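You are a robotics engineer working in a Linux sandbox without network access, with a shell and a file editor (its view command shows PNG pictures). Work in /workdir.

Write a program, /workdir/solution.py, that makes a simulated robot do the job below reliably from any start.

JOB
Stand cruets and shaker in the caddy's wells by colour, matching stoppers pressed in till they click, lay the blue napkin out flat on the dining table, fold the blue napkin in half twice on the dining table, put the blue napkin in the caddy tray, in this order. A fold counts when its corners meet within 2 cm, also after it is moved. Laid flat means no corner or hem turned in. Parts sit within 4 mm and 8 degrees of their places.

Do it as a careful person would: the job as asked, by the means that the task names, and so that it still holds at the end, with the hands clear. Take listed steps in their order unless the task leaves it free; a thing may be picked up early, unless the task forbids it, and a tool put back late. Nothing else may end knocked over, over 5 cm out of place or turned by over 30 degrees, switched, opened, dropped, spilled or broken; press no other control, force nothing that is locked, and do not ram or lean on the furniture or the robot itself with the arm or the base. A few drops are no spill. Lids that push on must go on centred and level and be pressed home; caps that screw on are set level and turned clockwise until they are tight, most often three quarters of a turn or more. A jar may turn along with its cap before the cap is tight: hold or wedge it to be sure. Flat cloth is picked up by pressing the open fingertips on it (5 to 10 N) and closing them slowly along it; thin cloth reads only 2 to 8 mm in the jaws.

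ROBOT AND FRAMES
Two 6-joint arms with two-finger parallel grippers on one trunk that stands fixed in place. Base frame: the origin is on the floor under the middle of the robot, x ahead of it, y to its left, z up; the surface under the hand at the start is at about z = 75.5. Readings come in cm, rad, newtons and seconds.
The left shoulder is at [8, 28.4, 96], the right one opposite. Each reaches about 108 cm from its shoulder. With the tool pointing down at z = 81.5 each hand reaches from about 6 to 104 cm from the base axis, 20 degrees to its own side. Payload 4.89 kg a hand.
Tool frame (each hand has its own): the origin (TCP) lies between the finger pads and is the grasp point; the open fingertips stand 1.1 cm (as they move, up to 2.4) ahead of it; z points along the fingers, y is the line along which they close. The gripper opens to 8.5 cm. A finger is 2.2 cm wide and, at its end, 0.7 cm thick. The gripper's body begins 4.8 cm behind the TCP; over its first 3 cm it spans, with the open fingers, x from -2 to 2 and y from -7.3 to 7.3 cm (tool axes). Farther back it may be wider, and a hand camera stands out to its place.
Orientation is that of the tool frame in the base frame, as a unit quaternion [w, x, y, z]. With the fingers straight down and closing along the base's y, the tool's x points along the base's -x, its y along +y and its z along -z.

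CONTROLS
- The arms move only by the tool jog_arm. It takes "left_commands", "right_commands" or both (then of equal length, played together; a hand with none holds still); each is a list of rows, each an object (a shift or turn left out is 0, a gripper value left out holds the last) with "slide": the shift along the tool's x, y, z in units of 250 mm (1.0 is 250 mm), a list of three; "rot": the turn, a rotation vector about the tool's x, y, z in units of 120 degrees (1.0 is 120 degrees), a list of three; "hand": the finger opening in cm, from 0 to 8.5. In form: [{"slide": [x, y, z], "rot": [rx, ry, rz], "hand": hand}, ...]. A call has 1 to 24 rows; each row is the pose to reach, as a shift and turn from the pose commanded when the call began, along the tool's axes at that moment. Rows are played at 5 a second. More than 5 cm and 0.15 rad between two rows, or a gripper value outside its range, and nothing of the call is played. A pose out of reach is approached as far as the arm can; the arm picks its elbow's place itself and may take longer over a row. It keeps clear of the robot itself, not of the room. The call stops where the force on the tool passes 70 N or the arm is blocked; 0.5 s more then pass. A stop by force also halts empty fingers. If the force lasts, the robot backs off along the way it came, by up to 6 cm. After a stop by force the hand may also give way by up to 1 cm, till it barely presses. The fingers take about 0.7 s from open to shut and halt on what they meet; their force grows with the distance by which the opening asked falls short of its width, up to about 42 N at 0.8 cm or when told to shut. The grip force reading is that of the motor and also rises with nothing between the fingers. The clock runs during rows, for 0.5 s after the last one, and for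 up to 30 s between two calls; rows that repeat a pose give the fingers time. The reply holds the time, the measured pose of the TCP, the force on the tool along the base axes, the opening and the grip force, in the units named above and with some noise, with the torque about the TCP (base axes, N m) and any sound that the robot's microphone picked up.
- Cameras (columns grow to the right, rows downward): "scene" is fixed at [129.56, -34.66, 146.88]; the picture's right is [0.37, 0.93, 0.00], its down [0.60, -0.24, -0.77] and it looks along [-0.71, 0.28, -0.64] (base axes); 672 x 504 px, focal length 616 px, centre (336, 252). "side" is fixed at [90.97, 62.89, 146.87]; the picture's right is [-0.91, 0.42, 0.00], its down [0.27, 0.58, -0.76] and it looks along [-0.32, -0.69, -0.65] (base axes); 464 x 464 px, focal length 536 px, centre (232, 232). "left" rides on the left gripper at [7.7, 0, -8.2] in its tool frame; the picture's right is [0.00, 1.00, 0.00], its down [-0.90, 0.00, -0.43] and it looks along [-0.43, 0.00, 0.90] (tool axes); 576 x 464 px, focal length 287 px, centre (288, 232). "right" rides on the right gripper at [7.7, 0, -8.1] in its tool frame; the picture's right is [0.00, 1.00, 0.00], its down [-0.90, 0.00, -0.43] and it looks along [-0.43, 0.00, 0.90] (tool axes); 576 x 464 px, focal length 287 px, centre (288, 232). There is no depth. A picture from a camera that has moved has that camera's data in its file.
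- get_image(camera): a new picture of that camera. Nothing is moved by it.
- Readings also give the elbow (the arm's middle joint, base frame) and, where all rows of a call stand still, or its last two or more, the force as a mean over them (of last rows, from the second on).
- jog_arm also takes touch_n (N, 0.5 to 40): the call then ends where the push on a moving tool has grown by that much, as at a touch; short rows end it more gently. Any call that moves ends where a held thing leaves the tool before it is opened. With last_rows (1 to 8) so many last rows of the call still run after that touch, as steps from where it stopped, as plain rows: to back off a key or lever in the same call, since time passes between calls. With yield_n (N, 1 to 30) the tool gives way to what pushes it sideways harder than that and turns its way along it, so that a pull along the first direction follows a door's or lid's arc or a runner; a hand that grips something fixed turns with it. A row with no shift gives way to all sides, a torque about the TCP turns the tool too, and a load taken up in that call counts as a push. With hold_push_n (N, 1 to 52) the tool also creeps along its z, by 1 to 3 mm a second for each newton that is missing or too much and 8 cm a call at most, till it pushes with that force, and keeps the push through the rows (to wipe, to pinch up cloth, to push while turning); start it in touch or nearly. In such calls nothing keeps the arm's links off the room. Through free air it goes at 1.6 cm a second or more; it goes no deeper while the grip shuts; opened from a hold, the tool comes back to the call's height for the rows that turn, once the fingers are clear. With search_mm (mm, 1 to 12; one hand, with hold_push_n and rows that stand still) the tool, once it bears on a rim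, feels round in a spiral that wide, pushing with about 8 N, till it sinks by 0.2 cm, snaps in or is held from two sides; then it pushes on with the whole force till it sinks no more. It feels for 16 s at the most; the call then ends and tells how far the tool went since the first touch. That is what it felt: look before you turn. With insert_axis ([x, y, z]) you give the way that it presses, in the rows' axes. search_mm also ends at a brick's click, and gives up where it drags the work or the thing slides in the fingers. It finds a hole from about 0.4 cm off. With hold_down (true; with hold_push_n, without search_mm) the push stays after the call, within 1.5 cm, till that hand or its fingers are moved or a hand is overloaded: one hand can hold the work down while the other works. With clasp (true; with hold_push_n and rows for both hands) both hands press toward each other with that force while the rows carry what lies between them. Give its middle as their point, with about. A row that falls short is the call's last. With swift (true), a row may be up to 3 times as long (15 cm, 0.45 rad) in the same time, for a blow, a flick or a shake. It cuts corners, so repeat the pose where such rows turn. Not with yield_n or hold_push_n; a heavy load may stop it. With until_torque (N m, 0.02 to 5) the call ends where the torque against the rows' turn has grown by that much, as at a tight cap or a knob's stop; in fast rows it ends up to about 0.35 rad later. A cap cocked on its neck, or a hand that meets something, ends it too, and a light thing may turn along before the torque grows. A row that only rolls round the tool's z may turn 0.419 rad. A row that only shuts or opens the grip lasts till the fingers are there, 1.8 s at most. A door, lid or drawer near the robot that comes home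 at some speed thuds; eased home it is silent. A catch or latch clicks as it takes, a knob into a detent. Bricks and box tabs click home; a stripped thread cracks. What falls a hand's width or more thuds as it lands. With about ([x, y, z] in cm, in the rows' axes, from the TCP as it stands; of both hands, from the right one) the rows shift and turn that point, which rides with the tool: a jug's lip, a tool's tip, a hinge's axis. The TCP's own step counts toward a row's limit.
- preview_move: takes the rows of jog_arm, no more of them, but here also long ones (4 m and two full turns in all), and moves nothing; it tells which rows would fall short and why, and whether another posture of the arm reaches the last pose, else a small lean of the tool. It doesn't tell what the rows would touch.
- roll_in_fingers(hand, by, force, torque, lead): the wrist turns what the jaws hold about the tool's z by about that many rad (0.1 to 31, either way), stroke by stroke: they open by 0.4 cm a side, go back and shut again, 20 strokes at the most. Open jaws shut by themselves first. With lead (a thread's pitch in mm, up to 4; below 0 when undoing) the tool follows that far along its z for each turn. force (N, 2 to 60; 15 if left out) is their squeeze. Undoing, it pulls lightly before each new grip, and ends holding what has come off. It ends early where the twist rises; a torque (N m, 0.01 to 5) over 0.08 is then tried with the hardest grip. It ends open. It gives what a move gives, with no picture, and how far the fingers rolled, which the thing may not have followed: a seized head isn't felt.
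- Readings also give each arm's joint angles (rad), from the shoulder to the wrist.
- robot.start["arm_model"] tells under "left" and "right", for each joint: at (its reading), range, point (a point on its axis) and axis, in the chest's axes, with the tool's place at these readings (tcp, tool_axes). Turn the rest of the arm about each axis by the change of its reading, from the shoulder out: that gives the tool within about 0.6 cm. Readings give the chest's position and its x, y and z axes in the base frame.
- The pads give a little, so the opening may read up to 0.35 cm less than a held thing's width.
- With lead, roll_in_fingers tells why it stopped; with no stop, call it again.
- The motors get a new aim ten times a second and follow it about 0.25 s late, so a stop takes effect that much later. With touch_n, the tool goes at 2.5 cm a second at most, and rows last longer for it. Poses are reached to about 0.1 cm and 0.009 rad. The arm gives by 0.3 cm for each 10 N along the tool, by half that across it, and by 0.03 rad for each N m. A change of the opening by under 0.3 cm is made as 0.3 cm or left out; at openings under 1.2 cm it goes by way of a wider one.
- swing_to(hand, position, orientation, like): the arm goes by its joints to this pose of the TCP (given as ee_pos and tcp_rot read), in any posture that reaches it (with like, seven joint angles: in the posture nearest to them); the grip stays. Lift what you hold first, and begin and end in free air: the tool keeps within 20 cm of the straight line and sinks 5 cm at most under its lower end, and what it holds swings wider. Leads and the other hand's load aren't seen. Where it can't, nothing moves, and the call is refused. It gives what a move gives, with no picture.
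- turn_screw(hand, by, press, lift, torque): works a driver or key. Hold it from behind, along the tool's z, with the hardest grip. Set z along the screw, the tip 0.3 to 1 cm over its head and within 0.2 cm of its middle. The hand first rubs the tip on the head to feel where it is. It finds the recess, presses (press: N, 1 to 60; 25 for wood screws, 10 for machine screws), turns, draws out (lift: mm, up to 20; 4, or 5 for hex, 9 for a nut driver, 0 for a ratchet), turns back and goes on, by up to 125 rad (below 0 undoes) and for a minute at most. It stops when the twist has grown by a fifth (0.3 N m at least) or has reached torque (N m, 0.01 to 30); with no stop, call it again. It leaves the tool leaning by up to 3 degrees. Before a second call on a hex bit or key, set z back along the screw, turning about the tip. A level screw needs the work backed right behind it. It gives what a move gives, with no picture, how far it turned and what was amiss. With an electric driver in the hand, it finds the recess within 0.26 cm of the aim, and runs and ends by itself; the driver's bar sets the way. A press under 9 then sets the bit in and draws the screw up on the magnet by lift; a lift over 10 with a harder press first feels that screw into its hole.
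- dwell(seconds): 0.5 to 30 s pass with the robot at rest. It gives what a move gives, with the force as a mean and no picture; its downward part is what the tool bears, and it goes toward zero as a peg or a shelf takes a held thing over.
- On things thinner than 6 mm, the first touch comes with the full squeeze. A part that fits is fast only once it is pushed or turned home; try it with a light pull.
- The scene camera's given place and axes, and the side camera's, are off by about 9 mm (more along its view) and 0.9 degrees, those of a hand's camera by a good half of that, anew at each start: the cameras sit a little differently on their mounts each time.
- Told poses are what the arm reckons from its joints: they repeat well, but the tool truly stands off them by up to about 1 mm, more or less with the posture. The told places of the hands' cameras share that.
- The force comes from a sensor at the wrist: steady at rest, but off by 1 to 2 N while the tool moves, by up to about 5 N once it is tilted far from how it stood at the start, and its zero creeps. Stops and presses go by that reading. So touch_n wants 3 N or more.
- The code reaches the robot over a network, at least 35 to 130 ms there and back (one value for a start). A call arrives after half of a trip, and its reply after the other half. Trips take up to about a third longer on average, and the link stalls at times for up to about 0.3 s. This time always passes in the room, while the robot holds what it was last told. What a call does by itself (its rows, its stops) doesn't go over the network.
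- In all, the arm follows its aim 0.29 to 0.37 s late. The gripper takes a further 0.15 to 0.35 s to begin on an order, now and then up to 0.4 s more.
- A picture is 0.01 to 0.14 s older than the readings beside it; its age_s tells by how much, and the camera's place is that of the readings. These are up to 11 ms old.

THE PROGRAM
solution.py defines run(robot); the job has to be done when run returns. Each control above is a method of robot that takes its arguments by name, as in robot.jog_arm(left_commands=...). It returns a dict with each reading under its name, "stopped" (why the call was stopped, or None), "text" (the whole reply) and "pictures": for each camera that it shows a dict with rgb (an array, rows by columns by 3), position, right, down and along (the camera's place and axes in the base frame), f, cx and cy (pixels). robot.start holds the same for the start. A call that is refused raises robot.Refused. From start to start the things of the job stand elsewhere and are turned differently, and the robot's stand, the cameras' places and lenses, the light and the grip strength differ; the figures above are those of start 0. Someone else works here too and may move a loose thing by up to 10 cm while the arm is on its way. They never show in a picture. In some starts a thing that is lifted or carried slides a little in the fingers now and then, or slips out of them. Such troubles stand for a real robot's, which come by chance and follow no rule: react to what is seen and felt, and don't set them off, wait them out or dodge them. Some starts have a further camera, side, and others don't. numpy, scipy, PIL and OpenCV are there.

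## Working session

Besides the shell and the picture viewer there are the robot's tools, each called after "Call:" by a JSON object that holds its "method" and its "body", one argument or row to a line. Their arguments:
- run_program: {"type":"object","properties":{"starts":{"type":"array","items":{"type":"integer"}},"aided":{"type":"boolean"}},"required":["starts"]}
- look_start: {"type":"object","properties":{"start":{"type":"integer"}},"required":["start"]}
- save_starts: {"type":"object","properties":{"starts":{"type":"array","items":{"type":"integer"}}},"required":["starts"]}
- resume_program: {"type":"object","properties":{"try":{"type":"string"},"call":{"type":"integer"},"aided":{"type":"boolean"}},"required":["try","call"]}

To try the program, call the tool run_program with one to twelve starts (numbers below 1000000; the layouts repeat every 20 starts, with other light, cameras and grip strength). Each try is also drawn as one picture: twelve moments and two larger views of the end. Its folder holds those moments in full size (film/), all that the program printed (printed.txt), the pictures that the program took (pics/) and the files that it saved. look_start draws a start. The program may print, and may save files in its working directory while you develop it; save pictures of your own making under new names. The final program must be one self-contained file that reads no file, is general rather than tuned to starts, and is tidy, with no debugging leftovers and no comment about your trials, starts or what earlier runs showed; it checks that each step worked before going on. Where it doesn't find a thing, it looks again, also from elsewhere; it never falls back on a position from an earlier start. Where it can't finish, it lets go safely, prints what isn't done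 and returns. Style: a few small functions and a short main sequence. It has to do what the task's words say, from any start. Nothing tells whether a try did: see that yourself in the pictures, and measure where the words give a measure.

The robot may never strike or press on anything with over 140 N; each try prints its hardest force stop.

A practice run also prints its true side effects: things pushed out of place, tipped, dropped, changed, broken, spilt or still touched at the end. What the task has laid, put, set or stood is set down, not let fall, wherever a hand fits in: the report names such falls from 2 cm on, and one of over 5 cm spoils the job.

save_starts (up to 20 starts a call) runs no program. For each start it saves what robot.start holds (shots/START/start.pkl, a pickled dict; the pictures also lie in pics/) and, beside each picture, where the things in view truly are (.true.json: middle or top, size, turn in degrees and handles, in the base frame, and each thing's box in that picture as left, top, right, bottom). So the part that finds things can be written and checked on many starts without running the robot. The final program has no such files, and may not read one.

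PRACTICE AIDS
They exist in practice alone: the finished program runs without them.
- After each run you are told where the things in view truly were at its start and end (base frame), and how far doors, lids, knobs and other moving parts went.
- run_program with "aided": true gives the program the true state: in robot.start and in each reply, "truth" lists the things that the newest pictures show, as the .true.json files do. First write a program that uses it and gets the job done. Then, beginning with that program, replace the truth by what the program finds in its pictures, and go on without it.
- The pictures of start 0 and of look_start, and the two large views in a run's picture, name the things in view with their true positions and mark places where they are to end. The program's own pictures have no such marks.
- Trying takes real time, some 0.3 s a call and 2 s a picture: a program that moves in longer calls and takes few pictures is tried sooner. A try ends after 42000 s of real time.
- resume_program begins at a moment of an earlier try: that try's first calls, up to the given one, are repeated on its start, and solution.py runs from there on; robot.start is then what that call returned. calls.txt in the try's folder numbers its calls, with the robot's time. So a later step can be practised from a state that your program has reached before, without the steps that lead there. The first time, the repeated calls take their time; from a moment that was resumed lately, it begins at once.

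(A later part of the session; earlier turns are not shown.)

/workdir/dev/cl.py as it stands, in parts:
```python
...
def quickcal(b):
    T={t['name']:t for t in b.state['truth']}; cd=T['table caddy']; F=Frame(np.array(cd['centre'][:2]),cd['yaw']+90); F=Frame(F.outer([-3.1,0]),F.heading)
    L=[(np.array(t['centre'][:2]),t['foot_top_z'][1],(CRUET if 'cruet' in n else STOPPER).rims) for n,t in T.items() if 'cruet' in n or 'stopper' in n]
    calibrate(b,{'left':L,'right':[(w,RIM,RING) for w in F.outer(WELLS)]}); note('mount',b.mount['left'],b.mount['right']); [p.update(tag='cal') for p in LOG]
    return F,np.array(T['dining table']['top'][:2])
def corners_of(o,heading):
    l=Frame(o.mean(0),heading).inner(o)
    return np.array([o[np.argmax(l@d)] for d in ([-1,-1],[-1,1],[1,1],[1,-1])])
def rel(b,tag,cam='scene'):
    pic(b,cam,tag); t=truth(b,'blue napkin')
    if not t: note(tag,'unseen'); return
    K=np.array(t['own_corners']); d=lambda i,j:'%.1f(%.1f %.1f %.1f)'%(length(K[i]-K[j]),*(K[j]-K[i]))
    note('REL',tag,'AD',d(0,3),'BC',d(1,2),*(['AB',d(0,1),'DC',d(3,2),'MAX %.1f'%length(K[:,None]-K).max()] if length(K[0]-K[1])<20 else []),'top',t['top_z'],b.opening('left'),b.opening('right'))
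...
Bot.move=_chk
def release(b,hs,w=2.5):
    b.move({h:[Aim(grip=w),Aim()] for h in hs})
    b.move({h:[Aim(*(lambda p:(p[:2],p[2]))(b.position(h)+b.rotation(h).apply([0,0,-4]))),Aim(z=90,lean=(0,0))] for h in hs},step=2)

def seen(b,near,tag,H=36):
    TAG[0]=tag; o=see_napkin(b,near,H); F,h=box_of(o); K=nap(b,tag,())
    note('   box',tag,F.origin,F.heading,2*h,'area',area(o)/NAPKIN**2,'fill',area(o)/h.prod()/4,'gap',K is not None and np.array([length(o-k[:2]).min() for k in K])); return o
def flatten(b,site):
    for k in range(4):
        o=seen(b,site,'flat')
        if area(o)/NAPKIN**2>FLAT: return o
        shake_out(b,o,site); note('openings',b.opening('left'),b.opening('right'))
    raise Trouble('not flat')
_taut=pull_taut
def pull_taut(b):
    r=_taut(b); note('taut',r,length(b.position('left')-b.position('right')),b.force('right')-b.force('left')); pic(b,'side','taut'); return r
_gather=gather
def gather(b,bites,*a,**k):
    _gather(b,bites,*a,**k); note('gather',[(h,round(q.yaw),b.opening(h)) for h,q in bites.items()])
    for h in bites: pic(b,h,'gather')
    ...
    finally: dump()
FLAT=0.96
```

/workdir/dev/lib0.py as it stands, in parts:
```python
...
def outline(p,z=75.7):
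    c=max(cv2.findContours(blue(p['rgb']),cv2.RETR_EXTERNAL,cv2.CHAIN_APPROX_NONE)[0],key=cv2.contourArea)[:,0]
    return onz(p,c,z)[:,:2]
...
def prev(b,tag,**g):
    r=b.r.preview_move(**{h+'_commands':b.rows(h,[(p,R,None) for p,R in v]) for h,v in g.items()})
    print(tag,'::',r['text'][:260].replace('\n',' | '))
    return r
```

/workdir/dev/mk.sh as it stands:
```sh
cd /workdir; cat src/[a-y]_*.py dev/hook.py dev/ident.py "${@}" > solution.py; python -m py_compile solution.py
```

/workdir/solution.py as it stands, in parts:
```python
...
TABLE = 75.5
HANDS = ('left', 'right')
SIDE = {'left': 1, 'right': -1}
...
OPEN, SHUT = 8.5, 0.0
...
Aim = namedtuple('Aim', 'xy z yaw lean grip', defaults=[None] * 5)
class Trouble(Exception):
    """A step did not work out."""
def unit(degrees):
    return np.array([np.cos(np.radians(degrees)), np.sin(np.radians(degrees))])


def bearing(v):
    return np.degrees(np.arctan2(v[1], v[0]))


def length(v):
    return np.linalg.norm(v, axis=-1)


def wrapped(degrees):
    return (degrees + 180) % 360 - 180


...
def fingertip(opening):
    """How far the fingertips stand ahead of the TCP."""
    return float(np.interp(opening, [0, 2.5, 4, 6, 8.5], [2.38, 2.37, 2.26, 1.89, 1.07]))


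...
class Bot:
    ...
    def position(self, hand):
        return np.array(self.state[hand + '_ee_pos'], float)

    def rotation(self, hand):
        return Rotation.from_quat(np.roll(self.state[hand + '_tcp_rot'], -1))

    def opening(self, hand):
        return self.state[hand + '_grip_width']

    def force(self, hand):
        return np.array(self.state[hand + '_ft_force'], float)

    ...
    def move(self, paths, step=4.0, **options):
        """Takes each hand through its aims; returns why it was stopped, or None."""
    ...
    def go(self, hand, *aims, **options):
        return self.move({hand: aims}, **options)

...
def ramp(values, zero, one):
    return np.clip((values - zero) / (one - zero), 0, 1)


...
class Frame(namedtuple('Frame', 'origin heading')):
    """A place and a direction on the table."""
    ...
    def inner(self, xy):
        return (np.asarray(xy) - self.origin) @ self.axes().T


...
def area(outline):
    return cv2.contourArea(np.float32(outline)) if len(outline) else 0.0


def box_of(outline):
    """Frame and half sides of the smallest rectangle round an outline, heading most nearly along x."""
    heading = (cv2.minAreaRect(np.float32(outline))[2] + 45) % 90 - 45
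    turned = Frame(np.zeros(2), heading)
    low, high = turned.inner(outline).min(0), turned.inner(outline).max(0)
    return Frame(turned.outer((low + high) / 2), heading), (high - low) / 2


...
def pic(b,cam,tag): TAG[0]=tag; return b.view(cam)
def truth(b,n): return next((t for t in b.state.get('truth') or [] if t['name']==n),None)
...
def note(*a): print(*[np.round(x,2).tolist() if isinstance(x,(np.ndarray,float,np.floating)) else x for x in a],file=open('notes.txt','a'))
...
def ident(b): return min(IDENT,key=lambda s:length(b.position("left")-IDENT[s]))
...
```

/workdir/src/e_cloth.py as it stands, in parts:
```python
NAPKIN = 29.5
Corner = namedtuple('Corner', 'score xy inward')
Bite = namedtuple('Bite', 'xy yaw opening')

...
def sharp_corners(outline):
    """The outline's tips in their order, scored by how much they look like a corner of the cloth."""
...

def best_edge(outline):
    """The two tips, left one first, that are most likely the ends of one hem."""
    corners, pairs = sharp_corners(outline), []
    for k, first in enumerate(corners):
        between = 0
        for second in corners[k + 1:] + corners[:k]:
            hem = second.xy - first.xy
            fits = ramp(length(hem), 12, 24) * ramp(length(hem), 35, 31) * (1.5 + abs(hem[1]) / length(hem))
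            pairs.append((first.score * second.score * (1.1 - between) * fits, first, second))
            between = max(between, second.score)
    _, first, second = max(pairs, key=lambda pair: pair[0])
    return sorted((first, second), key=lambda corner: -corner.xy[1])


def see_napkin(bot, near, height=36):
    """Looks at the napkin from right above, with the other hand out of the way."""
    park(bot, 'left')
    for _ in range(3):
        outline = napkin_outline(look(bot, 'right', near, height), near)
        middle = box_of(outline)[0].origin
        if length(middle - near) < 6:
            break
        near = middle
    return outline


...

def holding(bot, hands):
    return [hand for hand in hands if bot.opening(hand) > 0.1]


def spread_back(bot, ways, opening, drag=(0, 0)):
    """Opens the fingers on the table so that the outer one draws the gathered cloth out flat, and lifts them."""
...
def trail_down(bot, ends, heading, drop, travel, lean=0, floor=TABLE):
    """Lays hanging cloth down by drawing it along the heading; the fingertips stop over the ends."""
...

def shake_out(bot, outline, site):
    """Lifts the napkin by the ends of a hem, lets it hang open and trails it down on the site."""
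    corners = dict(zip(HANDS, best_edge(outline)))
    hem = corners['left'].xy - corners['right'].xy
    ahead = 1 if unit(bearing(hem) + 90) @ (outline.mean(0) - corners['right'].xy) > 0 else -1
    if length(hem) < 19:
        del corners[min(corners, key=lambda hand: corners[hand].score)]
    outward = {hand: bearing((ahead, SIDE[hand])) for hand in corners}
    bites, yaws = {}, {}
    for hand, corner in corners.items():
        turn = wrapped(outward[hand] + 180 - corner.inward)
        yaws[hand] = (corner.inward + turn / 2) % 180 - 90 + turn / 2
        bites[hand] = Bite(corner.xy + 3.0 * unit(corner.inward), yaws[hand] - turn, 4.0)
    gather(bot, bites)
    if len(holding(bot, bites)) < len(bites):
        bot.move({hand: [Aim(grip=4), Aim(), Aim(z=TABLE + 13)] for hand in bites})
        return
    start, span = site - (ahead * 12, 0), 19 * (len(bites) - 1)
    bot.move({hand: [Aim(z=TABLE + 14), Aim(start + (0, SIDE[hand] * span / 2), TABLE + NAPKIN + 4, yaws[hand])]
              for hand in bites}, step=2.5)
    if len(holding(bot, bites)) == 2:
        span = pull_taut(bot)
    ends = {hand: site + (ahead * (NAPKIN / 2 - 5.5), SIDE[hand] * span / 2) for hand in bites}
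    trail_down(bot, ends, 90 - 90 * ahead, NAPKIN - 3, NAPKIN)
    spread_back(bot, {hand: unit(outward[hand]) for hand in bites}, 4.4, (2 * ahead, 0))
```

```bash
cd /workdir && for s in 1 3 4 5; do echo == $s; cut -c1-260 runs/025_start$s/notes.txt; tail -3 runs/025_start$s/calls.txt | cut -c1-200; done; cd dev; python sh.py 025 'flat#0,flat#1,flat#2,half,quarter,end' 250 22
```

```text
== 1
(5, 8.5)
mount [0.16, 0.24, -0.07, -0.0, -0.01, 0.0] [-0.27, 0.05, -0.05, 0.0, 0.01, 0.0]
flat t 25 open 0.33 top 81.7 AD BC AB DC AC BD 19.6 12.3 9.3 23.9 21.5 19.2 [[57.6, -4.1, 75.7], [60.0, 4.9, 75.6], [64.3, 16.3, 77.3], [77.2, -3.7, 75.6]] 8.51 8.51
   box flat [69.44, 3.01] -21.89 [19.2, 25.22] area 0.33 fill 0.59 gap [0.36, 0.36, 0.19, 0.16]
gather [('left', 51, 0.16), ('right', 40, 0.21)]
taut 22.59 22.92 [0.2, 5.0, -0.9]
openings 4.39 4.49
flat t 67 open 0.94 top 77.0 AD BC AB DC AC BD 28.8 28.5 28.6 27.3 40.7 39.4 [[50.3, -17.3, 75.6], [47.9, 11.2, 75.8], [76.3, 14.0, 75.8], [78.8, -13.2, 75.8]] 8.51 8.49
   box flat [63.23, -1.1] 6.28 [29.17, 29.45] area 0.93 fill 0.94 gap [0.13, 0.21, 0.39, 0.12]
gather [('left', 52, 0.16), ('right', -41, 0.0)]
openings 3.96 4.0
flat t 90 open 0.94 top 76.7 AD BC AB DC AC BD 27.6 27.2 27.7 28.1 40.3 37.9 [[50.5, -16.8, 75.6], [48.5, 10.8, 75.6], [75.4, 14.9, 75.7], [77.9, -13.1, 75.7]] 8.51 8.51
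   box flat [62.93, -0.91] 7.83 [29.54, 29.54] area 0.94 fill 0.94 gap [0.07, 0.25, 0.35, 0.13]
gather [('left', 44, 0.21), ('right', -42, 0.0)]
openings 4.0 4.0
flat t 115 open 0.94 top 77.0 AD BC AB DC AC BD 26.4 27.6 27.0 27.0 39.6 36.8 [[51.2, -16.7, 75.6], [48.9, 10.2, 75.6], [76.3, 13.9, 75.7], [77.4, -13.1, 75.6]] 8.51 8.51
   box flat [63.67, -1.74] 6.13 [29.57, 29.33] area 0.93 fill 0.94 gap [0.05, 0.28, 0.44, 0.16]
gather [('left', 54, 0.21), ('right', -42, 0.23)]
taut 22.09 22.32 [0.0, 3.9, 0.3]
openings 4.44 4.44
TROUBLE not flat
70 159.8 s jog_arm
71 163.1 s jog_arm
72 165.0 s jog_arm
== 3
(4.5, 7)
mount [-0.02, -0.08, 0.74, 0.0, -0.0, -0.01] [0.4, 0.02, 0.44, 0.0, -0.0, 0.0]
flat t 26 open 0.33 top 81.7 AD BC AB DC AC BD 19.6 12.3 9.3 23.9 21.5 19.2 [[57.6, -9.1, 75.7], [60.0, -0.1, 75.6], [64.3, 11.3, 77.3], [77.2, -8.7, 75.6]] 8.52 8.52
   box flat [69.44, -1.83] -21.42 [19.22, 25.36] area 0.33 fill 0.59 gap [0.4, 0.29, 0.12, 0.25]
gather [('left', 51, 0.2), ('right', 40, 0.32)]
taut 21.79 22.17 [-0.2, 5.5, -0.1]
openings 4.4 4.44
flat t 74 open 0.94 top 77.5 AD BC AB DC AC BD 28.9 26.7 28.8 26.7 39.0 39.6 [[49.9, -21.7, 75.6], [48.3, 7.1, 75.8], [75.0, 8.1, 75.6], [78.6, -18.4, 75.6]] 8.52 8.52
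   box flat [63.17, -5.74] 5.19 [29.41, 29.24] area 0.95 fill 0.96 gap [0.19, 0.06, 0.03, 0.28]
gather [('left', 52, 0.2), ('right', -43, 0.0)]
openings 4.0 4.0
flat t 98 open 0.94 top 77.2 AD BC AB DC AC BD 28.1 27.0 28.3 27.2 39.8 38.4 [[49.8, -21.8, 75.6], [48.7, 6.5, 75.6], [75.6, 8.5, 76.0], [77.7, -18.6, 75.6]] 8.52 8.52
   box flat [62.65, -5.92] 5.52 [29.27, 29.4] area 0.95 fill 0.96 gap [0.11, 0.07, 0.02, 0.19]
TROUBLE an arm did not get to where it was sent
45 97.5 s jog_arm
46 97.6 s get_image
47 102.3 s jog_arm
== 4
(5, 6)
mount [0.13, -0.01, -0.79, -0.0, 0.0, 0.01] [-0.08, 0.04, -1.23, 0.01, 0.0, 0.01]
flat t 28 open 0.33 top 81.7 AD BC AB DC AC BD 19.6 12.3 9.3 23.9 21.5 19.2 [[57.6, -9.1, 75.7], [60.0, -0.1, 75.6], [64.3, 11.3, 77.3], [77.2, -8.7, 75.6]] 8.52 8.52
   box flat [69.56, -1.75] -21.23 [19.25, 25.28] area 0.33 fill 0.59 gap [0.46, 0.26, 0.18, 0.21]
gather [('left', 52, 0.23), ('right', 40, 0.2)]
taut 22.1 22.27 [0.3, 2.9, 0.3]
openings 4.39 4.49
flat t 75 open 0.95 top 77.2 AD BC AB DC AC BD 29.0 26.2 28.7 27.1 39.0 39.6 [[49.8, -21.6, 75.6], [48.2, 7.1, 75.8], [74.4, 8.6, 75.6], [78.6, -18.2, 75.8]] 8.52 8.52
   box flat [63.19, -5.67] 5.71 [29.51, 29.13] area 0.95 fill 0.96 gap [0.29, 0.12, 0.17, 0.27]
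gather [('left', 50, 0.29), ('right', -44, 0.04)]
openings 4.04 4.0
flat t 103 open 0.95 top 77.1 AD BC AB DC AC BD 28.0 27.3 27.4 27.6 39.9 38.1 [[49.7, -21.1, 75.6], [48.2, 6.3, 75.6], [75.3, 9.5, 76.1], [77.5, -18.0, 75.8]] 8.52 8.52
   box flat [62.69, -5.31] 5.28 [29.27, 29.7] area 0.95 fill 0.95 gap [0.25, 0.15, 0.14, 0.03]
TROUBLE an arm did not get to where it was sent
45 103.2 s jog_arm
46 103.3 s get_image
47 108.2 s jog_arm
== 5
(6, 8.5)
mount [0.48, 0.4, 0.59, 0.01, 0.0, 0.0] [0.17, 0.44, 0.4, 0.0, -0.0, 0.0]
flat t 28 open 0.33 top 81.7 AD BC AB DC AC BD 19.6 12.3 9.3 23.9 21.5 19.2 [[57.6, -14.1, 75.7], [60.0, -5.1, 75.6], [64.3, 6.3, 77.3], [77.2, -13.7, 75.6]] 8.53 8.53
   box flat [69.6, -6.77] -21.54 [19.3, 25.36] area 0.33 fill 0.59 gap [0.41, 0.22, 0.25, 0.18]
gather [('left', 52, 0.16), ('right', 39, 0.23)]
taut 24.04 24.31 [-0.2, 3.5, -0.4]
openings 4.47 4.39
flat t 78 open 0.94 top 77.6 AD BC AB DC AC BD 28.4 28.6 29.1 25.9 40.1 39.1 [[49.8, -27.5, 75.6], [48.4, 1.6, 75.9], [77.0, 2.0, 75.6], [78.0, -23.9, 75.7]] 8.48 8.53
   box flat [63.39, -11.52] 4.24 [29.17, 29.31] area 0.94 fill 0.95 gap [0.43, 0.24, 0.28, 0.05]
gather [('left', 49, 0.21), ('right', -40, 0.05)]
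openings 4.0 4.03
flat t 109 open 0.93 top 76.9 AD BC AB DC AC BD 27.3 27.5 27.7 28.1 40.4 37.8 [[50.5, -26.5, 75.6], [49.0, 1.2, 75.6], [76.3, 4.6, 76.3], [77.6, -23.5, 75.9]] 8.53 8.53
   box flat [63.04, -10.79] 4.76 [29.43, 29.67] area 0.94 fill 0.94 gap [0.42, 0.17, 0.24, 0.01]
gather [('left', -46, 0.21), ('right', 44, 0.23)]
taut 22.81 23.03 [-0.6, 3.4, 0.0]
openings 4.39 4.39
flat t 158 open 0.97 top 76.6 AD BC AB DC AC BD 29.1 28.0 28.2 29.1 41.1 39.8 [[48.6, -22.2, 75.6], [51.3, 5.9, 76.0], [79.3, 5.2, 75.8], [77.7, -23.9, 75.6]] 8.53 8.53
   box flat [64.02, -8.68] -2.33 [29.83, 29.76] area 0.98 fill 0.96 gap [0.33, 0.05, 0.6, 0.13]
gather [('left', 86, 0.23), ('right', -94, 0.21)]
REL hang1 AD 1.6(1.5 0.3 0.3) BC 1.3(0.3 1.2 -0.4) top 93.5 0.23 0.21
REL down1 AD 0.5(-0.2 0.4 0.1) BC 0.9(0.5 0.8 0.1) top 78.6 0.23 0.21
half t 198 open 0.51 top 76.6 AD BC AB DC AC BD 0.5 0.9 28.8 29.2 29.6 28.4 [[67.7, -24.3, 75.6], [67.3, 4.5, 75.6], [67.8, 5.3, 75.7], [67.5, -23.9, 75.7]] 8.53 8.53
   box half [60.65, -9.3] -0.02 [14.9, 30.0] area 0.5 fill 0.97 gap [0.26, 0.5, 0.04, 0.15]
REL half AD 0.5(-0.2 0.4 0.1) BC 0.9(0.5 0.8 0.1) top 76.6 8.53 8.53
gather [('right', -1, 0.31)]
REL pinch2 AD 1.2(-0.2 1.2 0.1) BC 0.9(0.5 0.7 0.1) top 79.7 8.53 0.31
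REL hang2 AD 1.6(-0.7 0.6 1.3) BC 1.6(1.4 -0.8 0.1) AB 3.0(1.5 -0.5 2.6) DC 4.3(3.6 -1.9 1.4) MAX 4.3 top 93.0 8.53 0.29
REL down2 AD 1.9(-1.5 1.2 0.0) BC 1.2(-0.1 -1.2 0.0) AB 2.6(-2.5 -0.6 0.0) DC 3.2(-1.1 -3.0 0.0) MAX 3.2 top 79.1 8.53 0.29
quarter t 232 open 0.26 top 78.8 AD BC AB DC AC BD 1.9 1.3 2.5 3.2 3.2 2.0 [[68.0, -15.9, 75.6], [65.5, -16.4, 75.6], [65.3, -17.7, 75.6], [66.5, -14.7, 75.6]] 8.53 8.48
   box quarter [60.35, -9.8] -6.01 [16.36, 14.88] area 0.26 fill 0.93 gap [0.28, 0.26, 0.34, 1.1]
REL quarter AD 1.9(-1.5 1.2 0.0) BC 1.3(-0.2 -1.3 0.0) AB 2.5(-2.5 -0.5 0.0) DC 3.2(-1.2 -3.0 0.0) MAX 3.2 top 78.8 8.53 8.48
REL pinch3 AD 2.0(-1.4 1.4 -0.1) BC 1.1(-0.2 -1.1 0.0) AB 2.5(-2.5 -0.3 0.0) DC 3.1(-1.3 -2.8 0.1) MAX 3.1 top 78.8 8.53 0.36
REL hang3 AD 2.0(-1.9 0.7 -0.1) BC 0.9(-0.3 -0.8 0.0) AB 3.1(-0.4 0.1 3.1) DC 3.7(1.2 -1.4 3.2) MAX 3.7 top 97.7 8.53 0.29
REL down3 AD 3.4(-3.4 -0.1 0.0) BC 1.6(-0.4 -1.5 0.0) AB 2.6(-2.6 0.1 0.1) DC 1.4(0.4 -1.3 0.1) MAX 3.4 top 79.3 8.53 0.29
REL end AD 3.4(-3.4 -0.1 0.0) BC 1.4(-0.5 -1.3 -0.1) AB 2.5(-2.5 0.0 0.1) DC 1.3(0.4 -1.2 0.0) MAX 3.4 top 79.0 8.53 8.48
110 261.8 s jog_arm
111 261.9 s get_image
112 262.0 s get_image
```

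View /workdir/dev/m0.png

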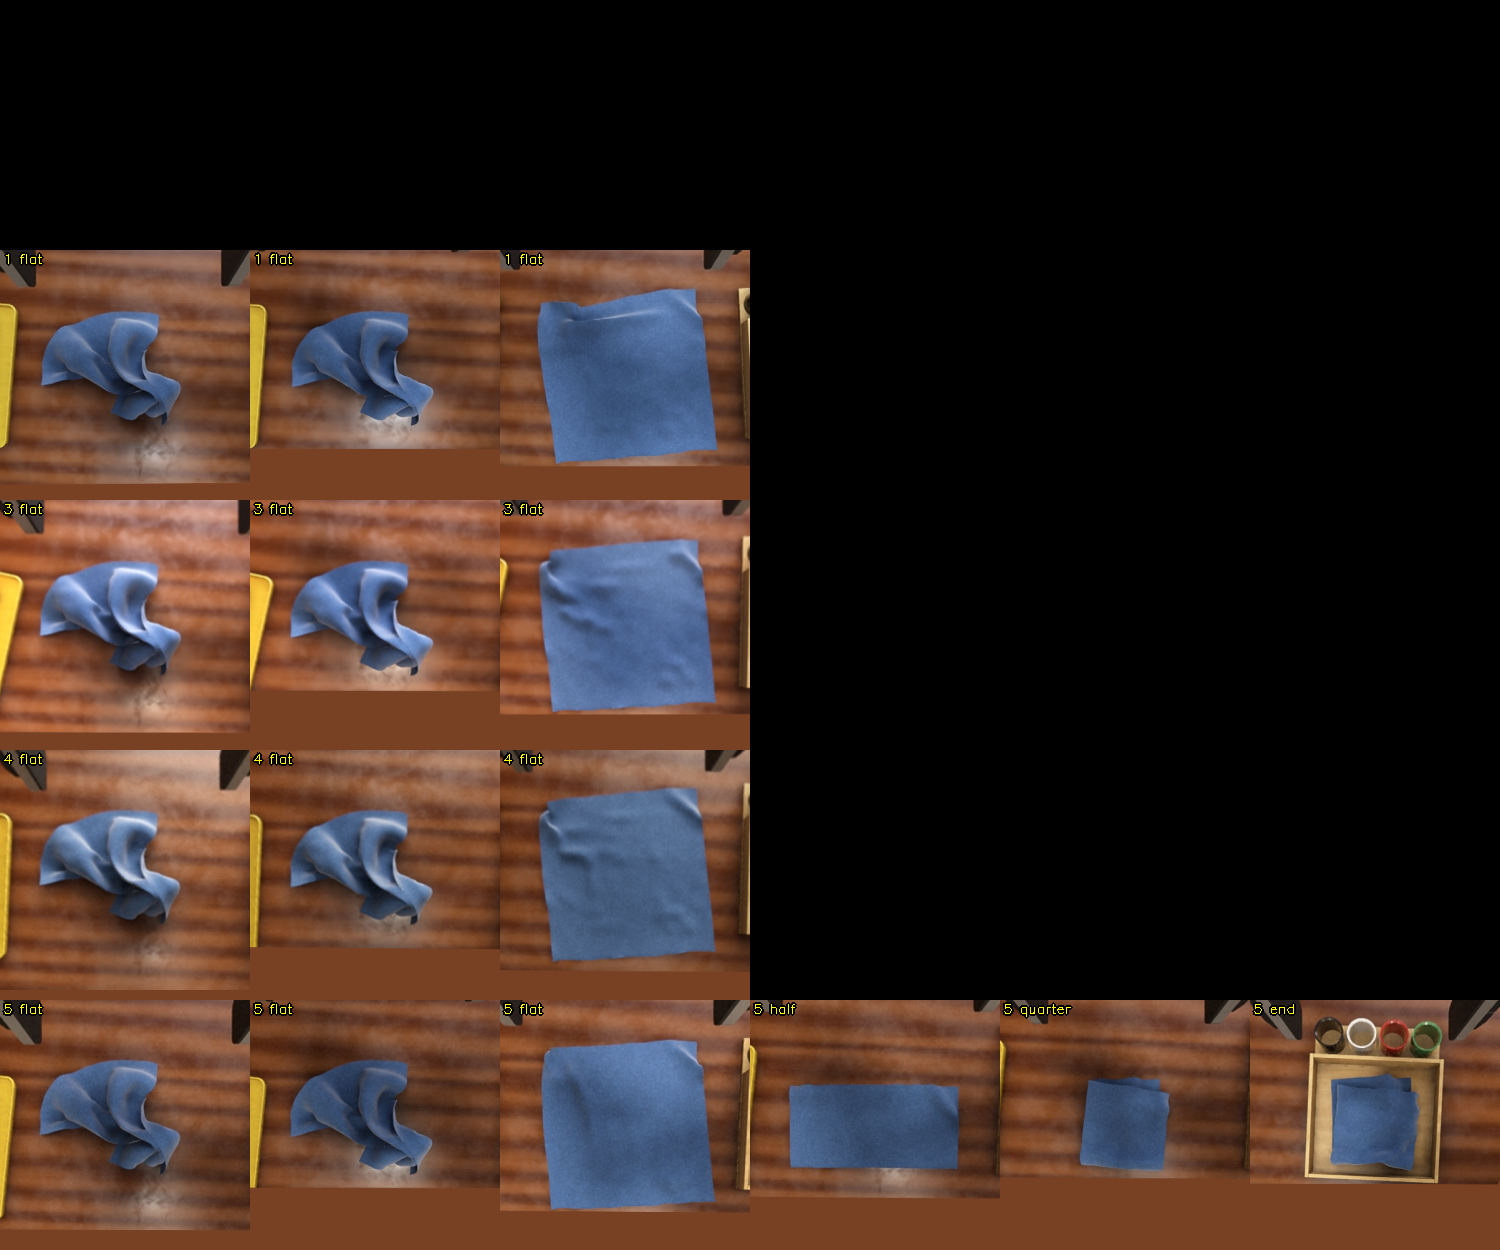

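```bash
cd /workdir/dev; python - <<'E'
import pickle,glob,re,collections
P=pickle.load(open('/workdir/runs/025_start0/prev.pkl','rb'))
c=collections.Counter(re.sub(r'[\d.]+','#',v)[:150] for v in P.values())
for k,v in c.most_common(6): print(v,k)
T=collections.defaultdict(str)
for (mid,psi,nm,d,ln),v in P.items():
    T[nm,mid,psi]+=('.' if 'short' not in v or v.lower().startswith('all') or 'every' in v.lower() else 'X')+(' ' if ln==30 else '')
for nm in('wide','tight'):
  for mid in ((63,0),(63,-15),(73,-10)): print(nm,mid,' | '.join(f'{psi}: '+T[nm,mid,psi] for psi in (30,45,60,120,135,150)))
E
python sh.py 025_start1,025_start3,025_start5 'left:gather#0,right:gather#0,left:gather#1,right:gather#1,flat#3,flat#4' 250 20
```

```text
154 every row is in reach
10 left hand would fall short: row #, #, # (row #: joint # at its end (# is at the shoulder); short by # cm and # rad; no clear posture reaches the last 
7 left hand would fall short: row # (row #: joint # at its end (# is at the shoulder); short by # cm and # rad; another posture of the arm reaches the l
7 left hand would fall short: row #, # (row #: joint # at its end (# is at the shoulder); short by # cm and # rad; no clear posture reaches the last pos
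5 right hand would fall short: row # (row #: joint # at its end (# is at the shoulder); short by # cm and # rad; another posture of the arm reaches the 
5 left hand would fall short: row # (row #: joint # at its end (# is at the shoulder); short by # cm and # rad; no clear posture reaches the last pose f
wide (63, 0) 30: ..X ...  | 45: ..X ...  | 60: ... ...  | 120: ... ...  | 135: ..X ...  | 150: ..X ... 
wide (63, -15) 30: XXX X..  | 45: .XX X..  | 60: ..X ...  | 120: ... ...  | 135: ... ...  | 150: ... ... 
wide (73, -10) 30: XXX XXX  | 45: XXX X..  | 60: .XX X..  | 120: ..X ...  | 135: ..X ...  | 150: .XX ... 
tight (63, 0) 30: ... ...  | 45: ... ...  | 60: ... ...  | 120: ... ...  | 135: ... ...  | 150: ... ... 
tight (63, -15) 30: .XX X..  | 45: .XX ...  | 60: .XX ...  | 120: ... ...  | 135: ... ...  | 150: XXX XXX 
tight (73, -10) 30: XXX X..  | 45: XXX X..  | 60: XXX X..  | 120: ..X ...  | 135: ..X ...  | 150: XXX XXX 
```

View /workdir/dev/m0.png

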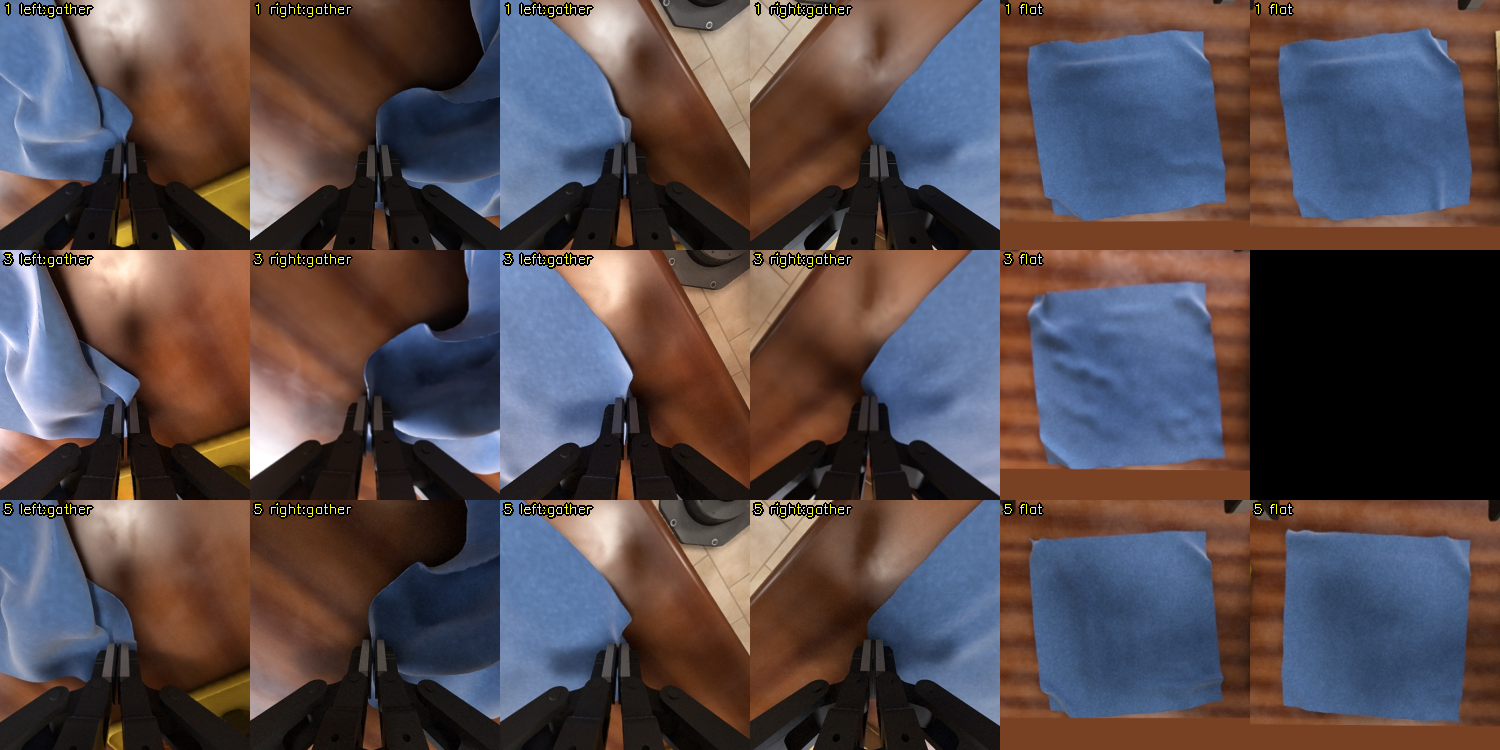

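```bash
cd /workdir/dev; cat ident.py mock.py; python - <<'E'
import json,glob
for s in range(20):
    f=glob.glob(f'/workdir/shots/{s}/**/*scene*.true.json',recursive=True)[0]; T=json.load(open(f)); T=T if isinstance(T,list) else T['things']
    T={t['name']:t for t in T}
    print(s,T['dining table']['top'][:2],T['table caddy']['centre'][:2],T.get('yellow drying tray',{}).get('centre',[0,0])[:2],T.get('yellow drying tray',{}).get('yaw'))
E
```

```text
IDENT={0: [59.5, 36.4, 103.4], 1: [69.6, 33.8, 103.7], 2: [61.4, 28.1, 105.0], 3: [62.8, 31.6, 108.0], 4: [59.9, 23.0, 106.7], 5: [51.6, 21.9, 109.6], 6: [56.0, 25.1, 107.4], 7: [55.0, 32.7, 100.2], 8: [52.5, 19.6, 108.6], 9: [53.1, 17.9, 107.7], 10: [61.6, 27.5, 107.4], 11: [57.6, 34.2, 104.5], 12: [67.2, 43.9, 101.2], 13: [59.4, 21.0, 101.2], 14: [66.1, 32.3, 108.9], 15: [52.2, 20.3, 100.3], 16: [64.9, 29.6, 103.5], 17: [54.7, 32.8, 109.3], 18: [51.3, 36.8, 102.7], 19: [64.9, 39.8, 108.7]}
def ident(b): return min(IDENT,key=lambda s:length(b.position("left")-IDENT[s]))
# smoke test: kinematic robot, pictures are the start's scene picture warped over the table plane
import sys,pickle,json,glob,runpy,os,numpy as np,cv2
from scipy.spatial.transform import Rotation as R
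S=int(sys.argv[1]) if len(sys.argv)>1 else 0
st=pickle.load(open(f'/workdir/shots/{S}/start.pkl','rb')); T=json.load(open(glob.glob(f'/workdir/shots/{S}/pics/*scene.true.json')[0])); T=T if isinstance(T,list) else T['things']
class Robot:
    class Refused(Exception): pass
    def __init__(s): s.start=dict(st,truth=T); s.s={k:v for k,v in s.start.items() if k!='pictures'}; s.n=0
    def rep(s,**k): s.n+=1; s.s['t']+=1; assert s.n<4000; return dict(s.s,**{'stopped':None,'text':'','heard':None,**k})
    def pose(s,h): return np.array(s.s[h+'_ee_pos']),R.from_quat(np.roll(s.s[h+'_tcp_rot'],-1))
    def jog_arm(s,**k):
        for h in('left','right'):
            rows=k.get(h+'_commands')
            if rows is None: continue
            assert 1<=len(rows)<=24; p,r=s.pose(h); lp,lr=p,r; json.dumps(rows)
            for w in rows:
                q=p+r.apply(np.array(w['slide'])*25); u=r*R.from_rotvec(np.radians(120)*np.array(w['rot']))
                if np.linalg.norm(q-lp)>5 or (lr.inv()*u).magnitude()>.15: raise s.Refused('row too long')
                lp,lr=q,u
                if 'hand' in w: assert 0<=w['hand']<=8.5; s.s[h+'_grip_width']=max(w['hand'],.3)
            s.s[h+'_ee_pos']=lp.tolist(); s.s[h+'_tcp_rot']=np.roll(lr.as_quat(),1).tolist()
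        return s.rep()
    def dwell(s,seconds): assert .5<=seconds<=30; return s.rep()
    def preview_move(s,**k): return s.rep()
    def get_image(s,camera):
        if camera in('scene','side'): return s.rep(pictures={camera:st['pictures'][camera]})
        p,r=s.pose(camera); c=dict(position=p+r.apply([7.7,0,-8.2]),right=r.apply([0,1,0]),down=r.apply([-.9026,0,-.4305]),along=r.apply([-.4305,0,.9026]),f=287,cx=288,cy=232)
        u,v=np.meshgrid(np.arange(576)-287.5,np.arange(464)-231.5); d=c['along']+(u[...,None]*c['right']+v[...,None]*c['down'])/287
        X=c['position']+d*(78-c['position'][2])/d[...,2:]; q=st['pictures']['scene']; D=X-q['position']; z=D@q['along']
        c['rgb']=cv2.remap(q['rgb'],np.float32(q['cx']+q['f']*(D@q['right'])/z),np.float32(q['cy']+q['f']*(D@q['down'])/z),1,borderValue=(120,65,35))
        return s.rep(pictures={camera:c})
os.makedirs('/tmp/mock',exist_ok=True); os.chdir('/tmp/mock'); open('notes.txt','w')
r=Robot(); runpy.run_path('/workdir/solution.py')['run'](r); print('mock ok',r.n,'calls')
0 [85.0, -5.0] [66.0, -36.0] [62.8, 26.0] -90.0
1 [85.0, 0.0] [66.2, -32.2] [66.8, 32.0] -94.0
2 [95.0, -5.0] [76.0, -36.0] [74.2, 27.2] -91.0
3 [85.0, -5.0] [65.7, -36.7] [64.4, 27.1] -102.0
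4 [85.0, -5.0] [65.8, -36.9] [64.7, 27.4] -93.0
5 [85.0, -10.0] [64.9, -42.2] [62.9, 22.2] -96.0
6 [85.0, -5.0] [65.4, -36.8] [64.6, 25.8] -77.0
7 [90.0, 0.0] [69.8, -31.9] [70.7, 31.2] -86.0
8 [95.0, -10.0] [76.0, -41.0] [76.0, 21.4] -94.0
9 [85.0, -15.0] [64.9, -46.1] [64.9, 17.0] -87.0
10 [85.0, -5.0] [65.6, -37.1] [62.5, 26.3] -93.0
11 [85.0, 0.0] [63.2, -31.8] [63.8, 32.0] -89.0
12 [90.0, 5.0] [70.0, -27.4] [69.5, 36.3] -116.0
13 [85.0, -15.0] [64.7, -46.7] [65.5, 16.6] -94.0
14 [85.0, -5.0] [66.0, -36.0] [65.1, 26.2] -102.0
15 [85.0, -15.0] [65.0, -47.3] [65.2, 16.8] -93.0
16 [85.0, -10.0] [64.8, -42.5] [64.0, 21.1] -80.0
17 [85.0, -5.0] [66.7, -36.8] [65.4, 27.1] -92.0
18 [85.0, 5.0] [66.0, -26.0] [63.7, 37.0] -78.0
19 [85.0, -5.0] [63.4, -37.4] [64.4, 27.5] -84.0
```

```bash
cd /workdir; python - <<'E'
s=open('src/e_cloth.py').read()
s=s.replace("Bite = namedtuple('Bite', 'xy yaw opening')","Bite = namedtuple('Bite', 'xy yaw opening drift', defaults=[(0, 0)])")
a=s.index('def best_edge'); b=s.index('def see_napkin')
s=s[:a]+'''def best_hem(outline):
    """For each hand a tip: the likeliest ends of a hem that runs across, else the best tip alone."""
    corners = sharp_corners(outline)
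    best = max(corners, key=lambda corner: corner.score)
    choices = [(0.03, {'left' if best.xy[1] > outline[:, 1].mean() + 4 else 'right': best})]
    for k, first in enumerate(corners):
        between = 0
        for second in corners[k + 1:] + corners[:k]:
            hem = second.xy - first.xy
            fits = ramp(length(hem), 18, 23) * ramp(length(hem), 35, 31) * ramp(abs(hem[1]) / length(hem), 0.5, 0.8)
            ends = dict(zip(HANDS, (second, first) if hem[1] > 0 else (first, second)))
            choices.append((first.score * second.score * (1.1 - between) * fits, ends))
            between = max(between, second.score)
    return max(choices, key=lambda choice: choice[0])[1]


def corners_of(outline, heading):
    """The near right, near left, far left and far right corner, looking along the heading."""
    local = Frame(outline.mean(0), heading).inner(outline)
    return outline[np.argmax(local @ [[-1, -1, 1, 1], [-1, 1, 1, -1]], 0)]


'''+s[b:]
a=s.index('def gather'); b=s.index('def holding')
s=s[:a]+'''def touch_down(bot, bites):
    bot.move({hand: [Aim(bite.xy, None, bite.yaw, (0, 0), bite.opening), Aim(z=TABLE + 5)]
              for hand, bite in bites.items()})
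    for hand, bite in bites.items():
        bot.go(hand, Aim(z=TABLE + fingertip(bite.opening) - 0.6), step=0.4, touch_n=4)


def gather(bot, bites, push=7):
    """Presses the open fingertips on the cloth and closes them slowly along it."""
    touch_down(bot, bites)
    count = int(1.5 * max(bite.opening for bite in bites.values()))
    bot.move({hand: [Aim(bite.xy + np.multiply(bite.drift, 1 - grip / bite.opening),
                         bot.position(hand)[2] + fingertip(grip) - fingertip(bite.opening), grip=grip)
                     for grip in (bite.opening, *np.linspace(bite.opening, 1.3, count), SHUT, SHUT)]
              for hand, bite in bites.items()}, hold_push_n=push)


'''+s[b:]
a=s.index('def shake_out')
s=s[:a]+'''def shake_out(bot, outline, site, opening):
    """Lifts the napkin by the ends of a hem or by one corner, lets it hang open and trails it down on the site."""
    corners = best_hem(outline)
    ahead = 1 if np.mean([corner.xy[0] for corner in corners.values()]) > outline[:, 0].mean() else -1
    outward = {hand: bearing((ahead, SIDE[hand])) for hand in corners}
    bites, yaws = {}, {}
    for hand, corner in corners.items():
        turn = wrapped(outward[hand] + 180 - corner.inward)
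        yaws[hand] = (corner.inward + turn / 2) % 180 - 90 + turn / 2
        bites[hand] = Bite(corner.xy + (opening / 2 + 1) * unit(corner.inward), yaws[hand] - turn, opening)
    gather(bot, bites)
    if len(holding(bot, bites)) < len(bites):
        return spread_back(bot, {hand: -unit(corner.inward) for hand, corner in corners.items()}, opening)
    paired = len(bites) == 2
    heading, size = (90 - 90 * ahead, NAPKIN) if paired else (*outward.values(), 1.35 * NAPKIN)
    start = site - (size / 2 - 3) * unit(heading)
    bot.move({hand: [Aim(z=TABLE + 14), Aim(start + (0, 9.5 * paired * SIDE[hand]), TABLE + size + 4, yaws[hand])]
              for hand in bites}, step=2.5)
    span = pull_taut(bot) if len(holding(bot, bites)) == 2 else 19 * paired
    ends = {hand: site + (size / 2 - 4.5) * unit(heading) + (0, SIDE[hand] * span / 2) for hand in bites}
    trail_down(bot, ends, heading, size - 3, size)
    spread_back(bot, {hand: unit(outward[hand]) for hand in bites}, opening + 0.4)


def stretch(bot, outline, inset=1.3, push=4):
    """Draws the corners of the shorter diagonal apart with the fingertips, which pulls rucks out."""
    corners = corners_of(outline, box_of(outline)[0].heading)
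    left, right = min(corners[[1, 3]], corners[[2, 0]], key=lambda pair: length(pair[0] - pair[1]))
    way, slack = unit(bearing(left - right)), max(np.sqrt(2) * NAPKIN - length(left - right), 0)
    tips = {'left': left - inset * way, 'right': right + inset * way}
    touch_down(bot, {hand: Bite(tip, bearing(way) - 90, SHUT) for hand, tip in tips.items()})
    bot.move({hand: [Aim(), Aim(tip + SIDE[hand] * way * (slack / 2 + 1)), Aim()] for hand, tip in tips.items()},
             step=0.4, hold_push_n=push)
    bot.move({hand: [Aim(z=TABLE + 13)] for hand in HANDS}, step=2)


def let_go(bot, hands, opening=2.5):
    """Opens the fingers a little and draws them off the cloth along their length."""
    bot.move({hand: [Aim(grip=opening), Aim()] for hand in hands})
    backs = {hand: bot.position(hand) + bot.rotation(hand).apply([0, 0, -4]) for hand in hands}
    bot.move({hand: [Aim(back[:2], back[2]), Aim(z=TABLE + 15, lean=(0, 0))] for hand, back in backs.items()}, step=2)


def fold(bot, outline, heading, site, line, opening, inset, push, lean):
    """Lifts the cloth by its middle line across the heading, so that the halves hang together, and lays it down."""
    corners = corners_of(outline, heading)
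    ends = {'left': corners[[1, 2]].mean(0), 'right': corners[[0, 3]].mean(0)}
    across, flap = bearing(ends['left'] - ends['right']), length(corners[2:].mean(0) - corners[:2].mean(0)) / 2
    half = length(ends['left'] - ends['right']) / 2 - inset
    gather(bot, {hand: Bite(end - SIDE[hand] * inset * unit(across), across - 90 - 90 * SIDE[hand], opening)
                 for hand, end in ends.items()}, push)
    turns = np.linspace(across, line, 4)[1:]
    bot.move({hand: [Aim(z=TABLE + flap + 4)]
              + [Aim(site - (4, 0) + SIDE[hand] * half * unit(turn), yaw=turn - 90 - 90 * SIDE[hand]) for turn in turns]
              for hand in HANDS}, step=2)
    if len(holding(bot, HANDS)) < 2:
        note('EMPTY', bot.opening('left'), bot.opening('right'))
    rel(bot, 'hang')
    ends = {hand: site + (flap / 2 - 1) * unit(line + 90) + SIDE[hand] * half * unit(line) for hand in HANDS}
    trail_down(bot, ends, line + 90, flap - opening / 2, flap + 4, lean)
    let_go(bot, HANDS)
'''
open('src/e_cloth.py','w').write(s)
s=open('dev/cl.py').read()
a=s.index('def corners_of'); b=s.index('def rel'); s=s[:a]+s[b:]
a=s.index('def release'); b=s.index('_taut=pull')
s=s[:a]+'''def seen(b,near,tag,H=36):
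    TAG[0]=tag; o=see_napkin(b,near,H); F,h=box_of(o); t=truth(b,'blue napkin'); K=np.array(t['own_corners']); d=lambda i,j: round(float(length(K[i]-K[j])),1)
    if tag=='flat': note(tag,'t',round(b.state['t']),'open',t['lies_open'],'area',area(o)/NAPKIN**2,'top',t['top_z'],'|',d(0,3),d(1,2),d(0,1),d(2,3),'|',d(0,2),d(1,3))
    else: note(tag,'box',np.round(F.origin-near,1),round(F.heading),np.round(2*h,1),'fill',area(o)/h.prod()/4); rel(b,tag,None)
    return o
def flatten(b,site,*P):
    n=0
    for k in range(12):
        o=seen(b,site,'flat'); a=area(o)/NAPKIN**2
        if a>FLAT or n>=3 and a>.95: return o
        if a>.85 and n<3: stretch(b,o,*P); n+=1
        else: shake_out(b,o,site,4 if k%3==0 and a<.5 else 5.5); n=0
    raise Trouble('not flat')
'''+s[b:]
s=s.replace("pic(b,cam,tag); t=truth(b,'blue napkin')\n    if not t: note","cam and pic(b,cam,tag); t=truth(b,'blue napkin')\n    if not t: note")
s=s.replace("note('taut',r,length(b.position('left')-b.position('right')),b.force('right')-b.force('left')); pic(b,'side','taut');","note('  taut',r);")
s=s.replace("note('gather'","note('  gather'").replace("FLAT=0.96","FLAT=0.98").replace("; note('mount',b.mount['left'],b.mount['right'])","")
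open('dev/cl.py','w').write(s)
E
cat > dev/e34.py <<'E'
def carry(b,site,kind,inner,W,pin,o):
    A,B,C,D=Q=corners_of(o,box_of(o)[0].heading)
    if kind=='corner': p,u,hd,L=D,unit(bearing(D-B)),-45,20.5
    if kind=='spine': p,u,hd,L=(A+B)/2,unit(bearing(A+B-C-D)),180,14.5
    if kind=='open': p,u,hd,L=(C+D)/2,unit(bearing(C+D-A-B)),0,14.5
    yaw=lambda h:(h+45)%180-135
    gather(b,{'right':Bite(p+u*(W/2-inner),yaw(bearing(u)),W,-u*W/2*pin)},9); rel(b,'pinch3')
    b.go('right',Aim(z=TABLE+L+5),Aim(site,yaw=yaw(hd)),step=2); rel(b,'hang3')
    trail_down(b,{'right':site+(L/2-inner/2)*unit(hd)},hd,L-inner,L,20); pic(b,'right','down3'); let_go(b,['right'])
    return seen(b,site,'moved',30)
def job(b):
    s=ident(b)
    V={0:((.8,4),7,'corner',4.5,7,1),2:((1.3,4),7,'corner',6,8,1),8:((2,4),6,'corner',6,8,0),9:((1.3,7),6,'corner',8.5,7.5,0),15:((.8,7),8,'spine',4.2,5,1),18:((1.3,4),8,'open',4.5,7,1),12:((2,7),7,'corner',4.5,7,0)}[s]; note(V); P,W2,*K=V
    caddy,tb=quickcal(b); e=tb[0]-40; site=np.array([e+17.5,tb[1]+0.5])
    for cyc in range(2):
        o=flatten(b,site,*P)
        fold(b,o,box_of(o)[0].heading,site,45,5.5,2,7,30)
        o=seen(b,site,'half')
        fold(b,o,box_of(o)[0].heading%90,site,90,W2,1.5,9,30)
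        o=seen(b,site,'quarter',30)
        for k in range(2): o=carry(b,site,*K,o)
E
sh dev/mk.sh dev/cl.py dev/e34.py; sed -i 's/^FLAT=0.98/FLAT=0.1/' solution.py; python dev/mock.py 0; sh dev/mk.sh dev/cl.py dev/e34.py; python dev/mock.py 0; tail -5 /tmp/mock/notes.txt
```

```text
mock ok 159 calls
TROUBLE not flat
mock ok 252 calls
  taut 30.0
flat t 237 open 0.33 area 0.38 top 81.7 | 19.6 12.3 9.3 23.9 | 21.5 19.2
  gather [('left', 51, 0.3), ('right', 36, 0.3)]
  taut 30.0
TROUBLE not flat
```

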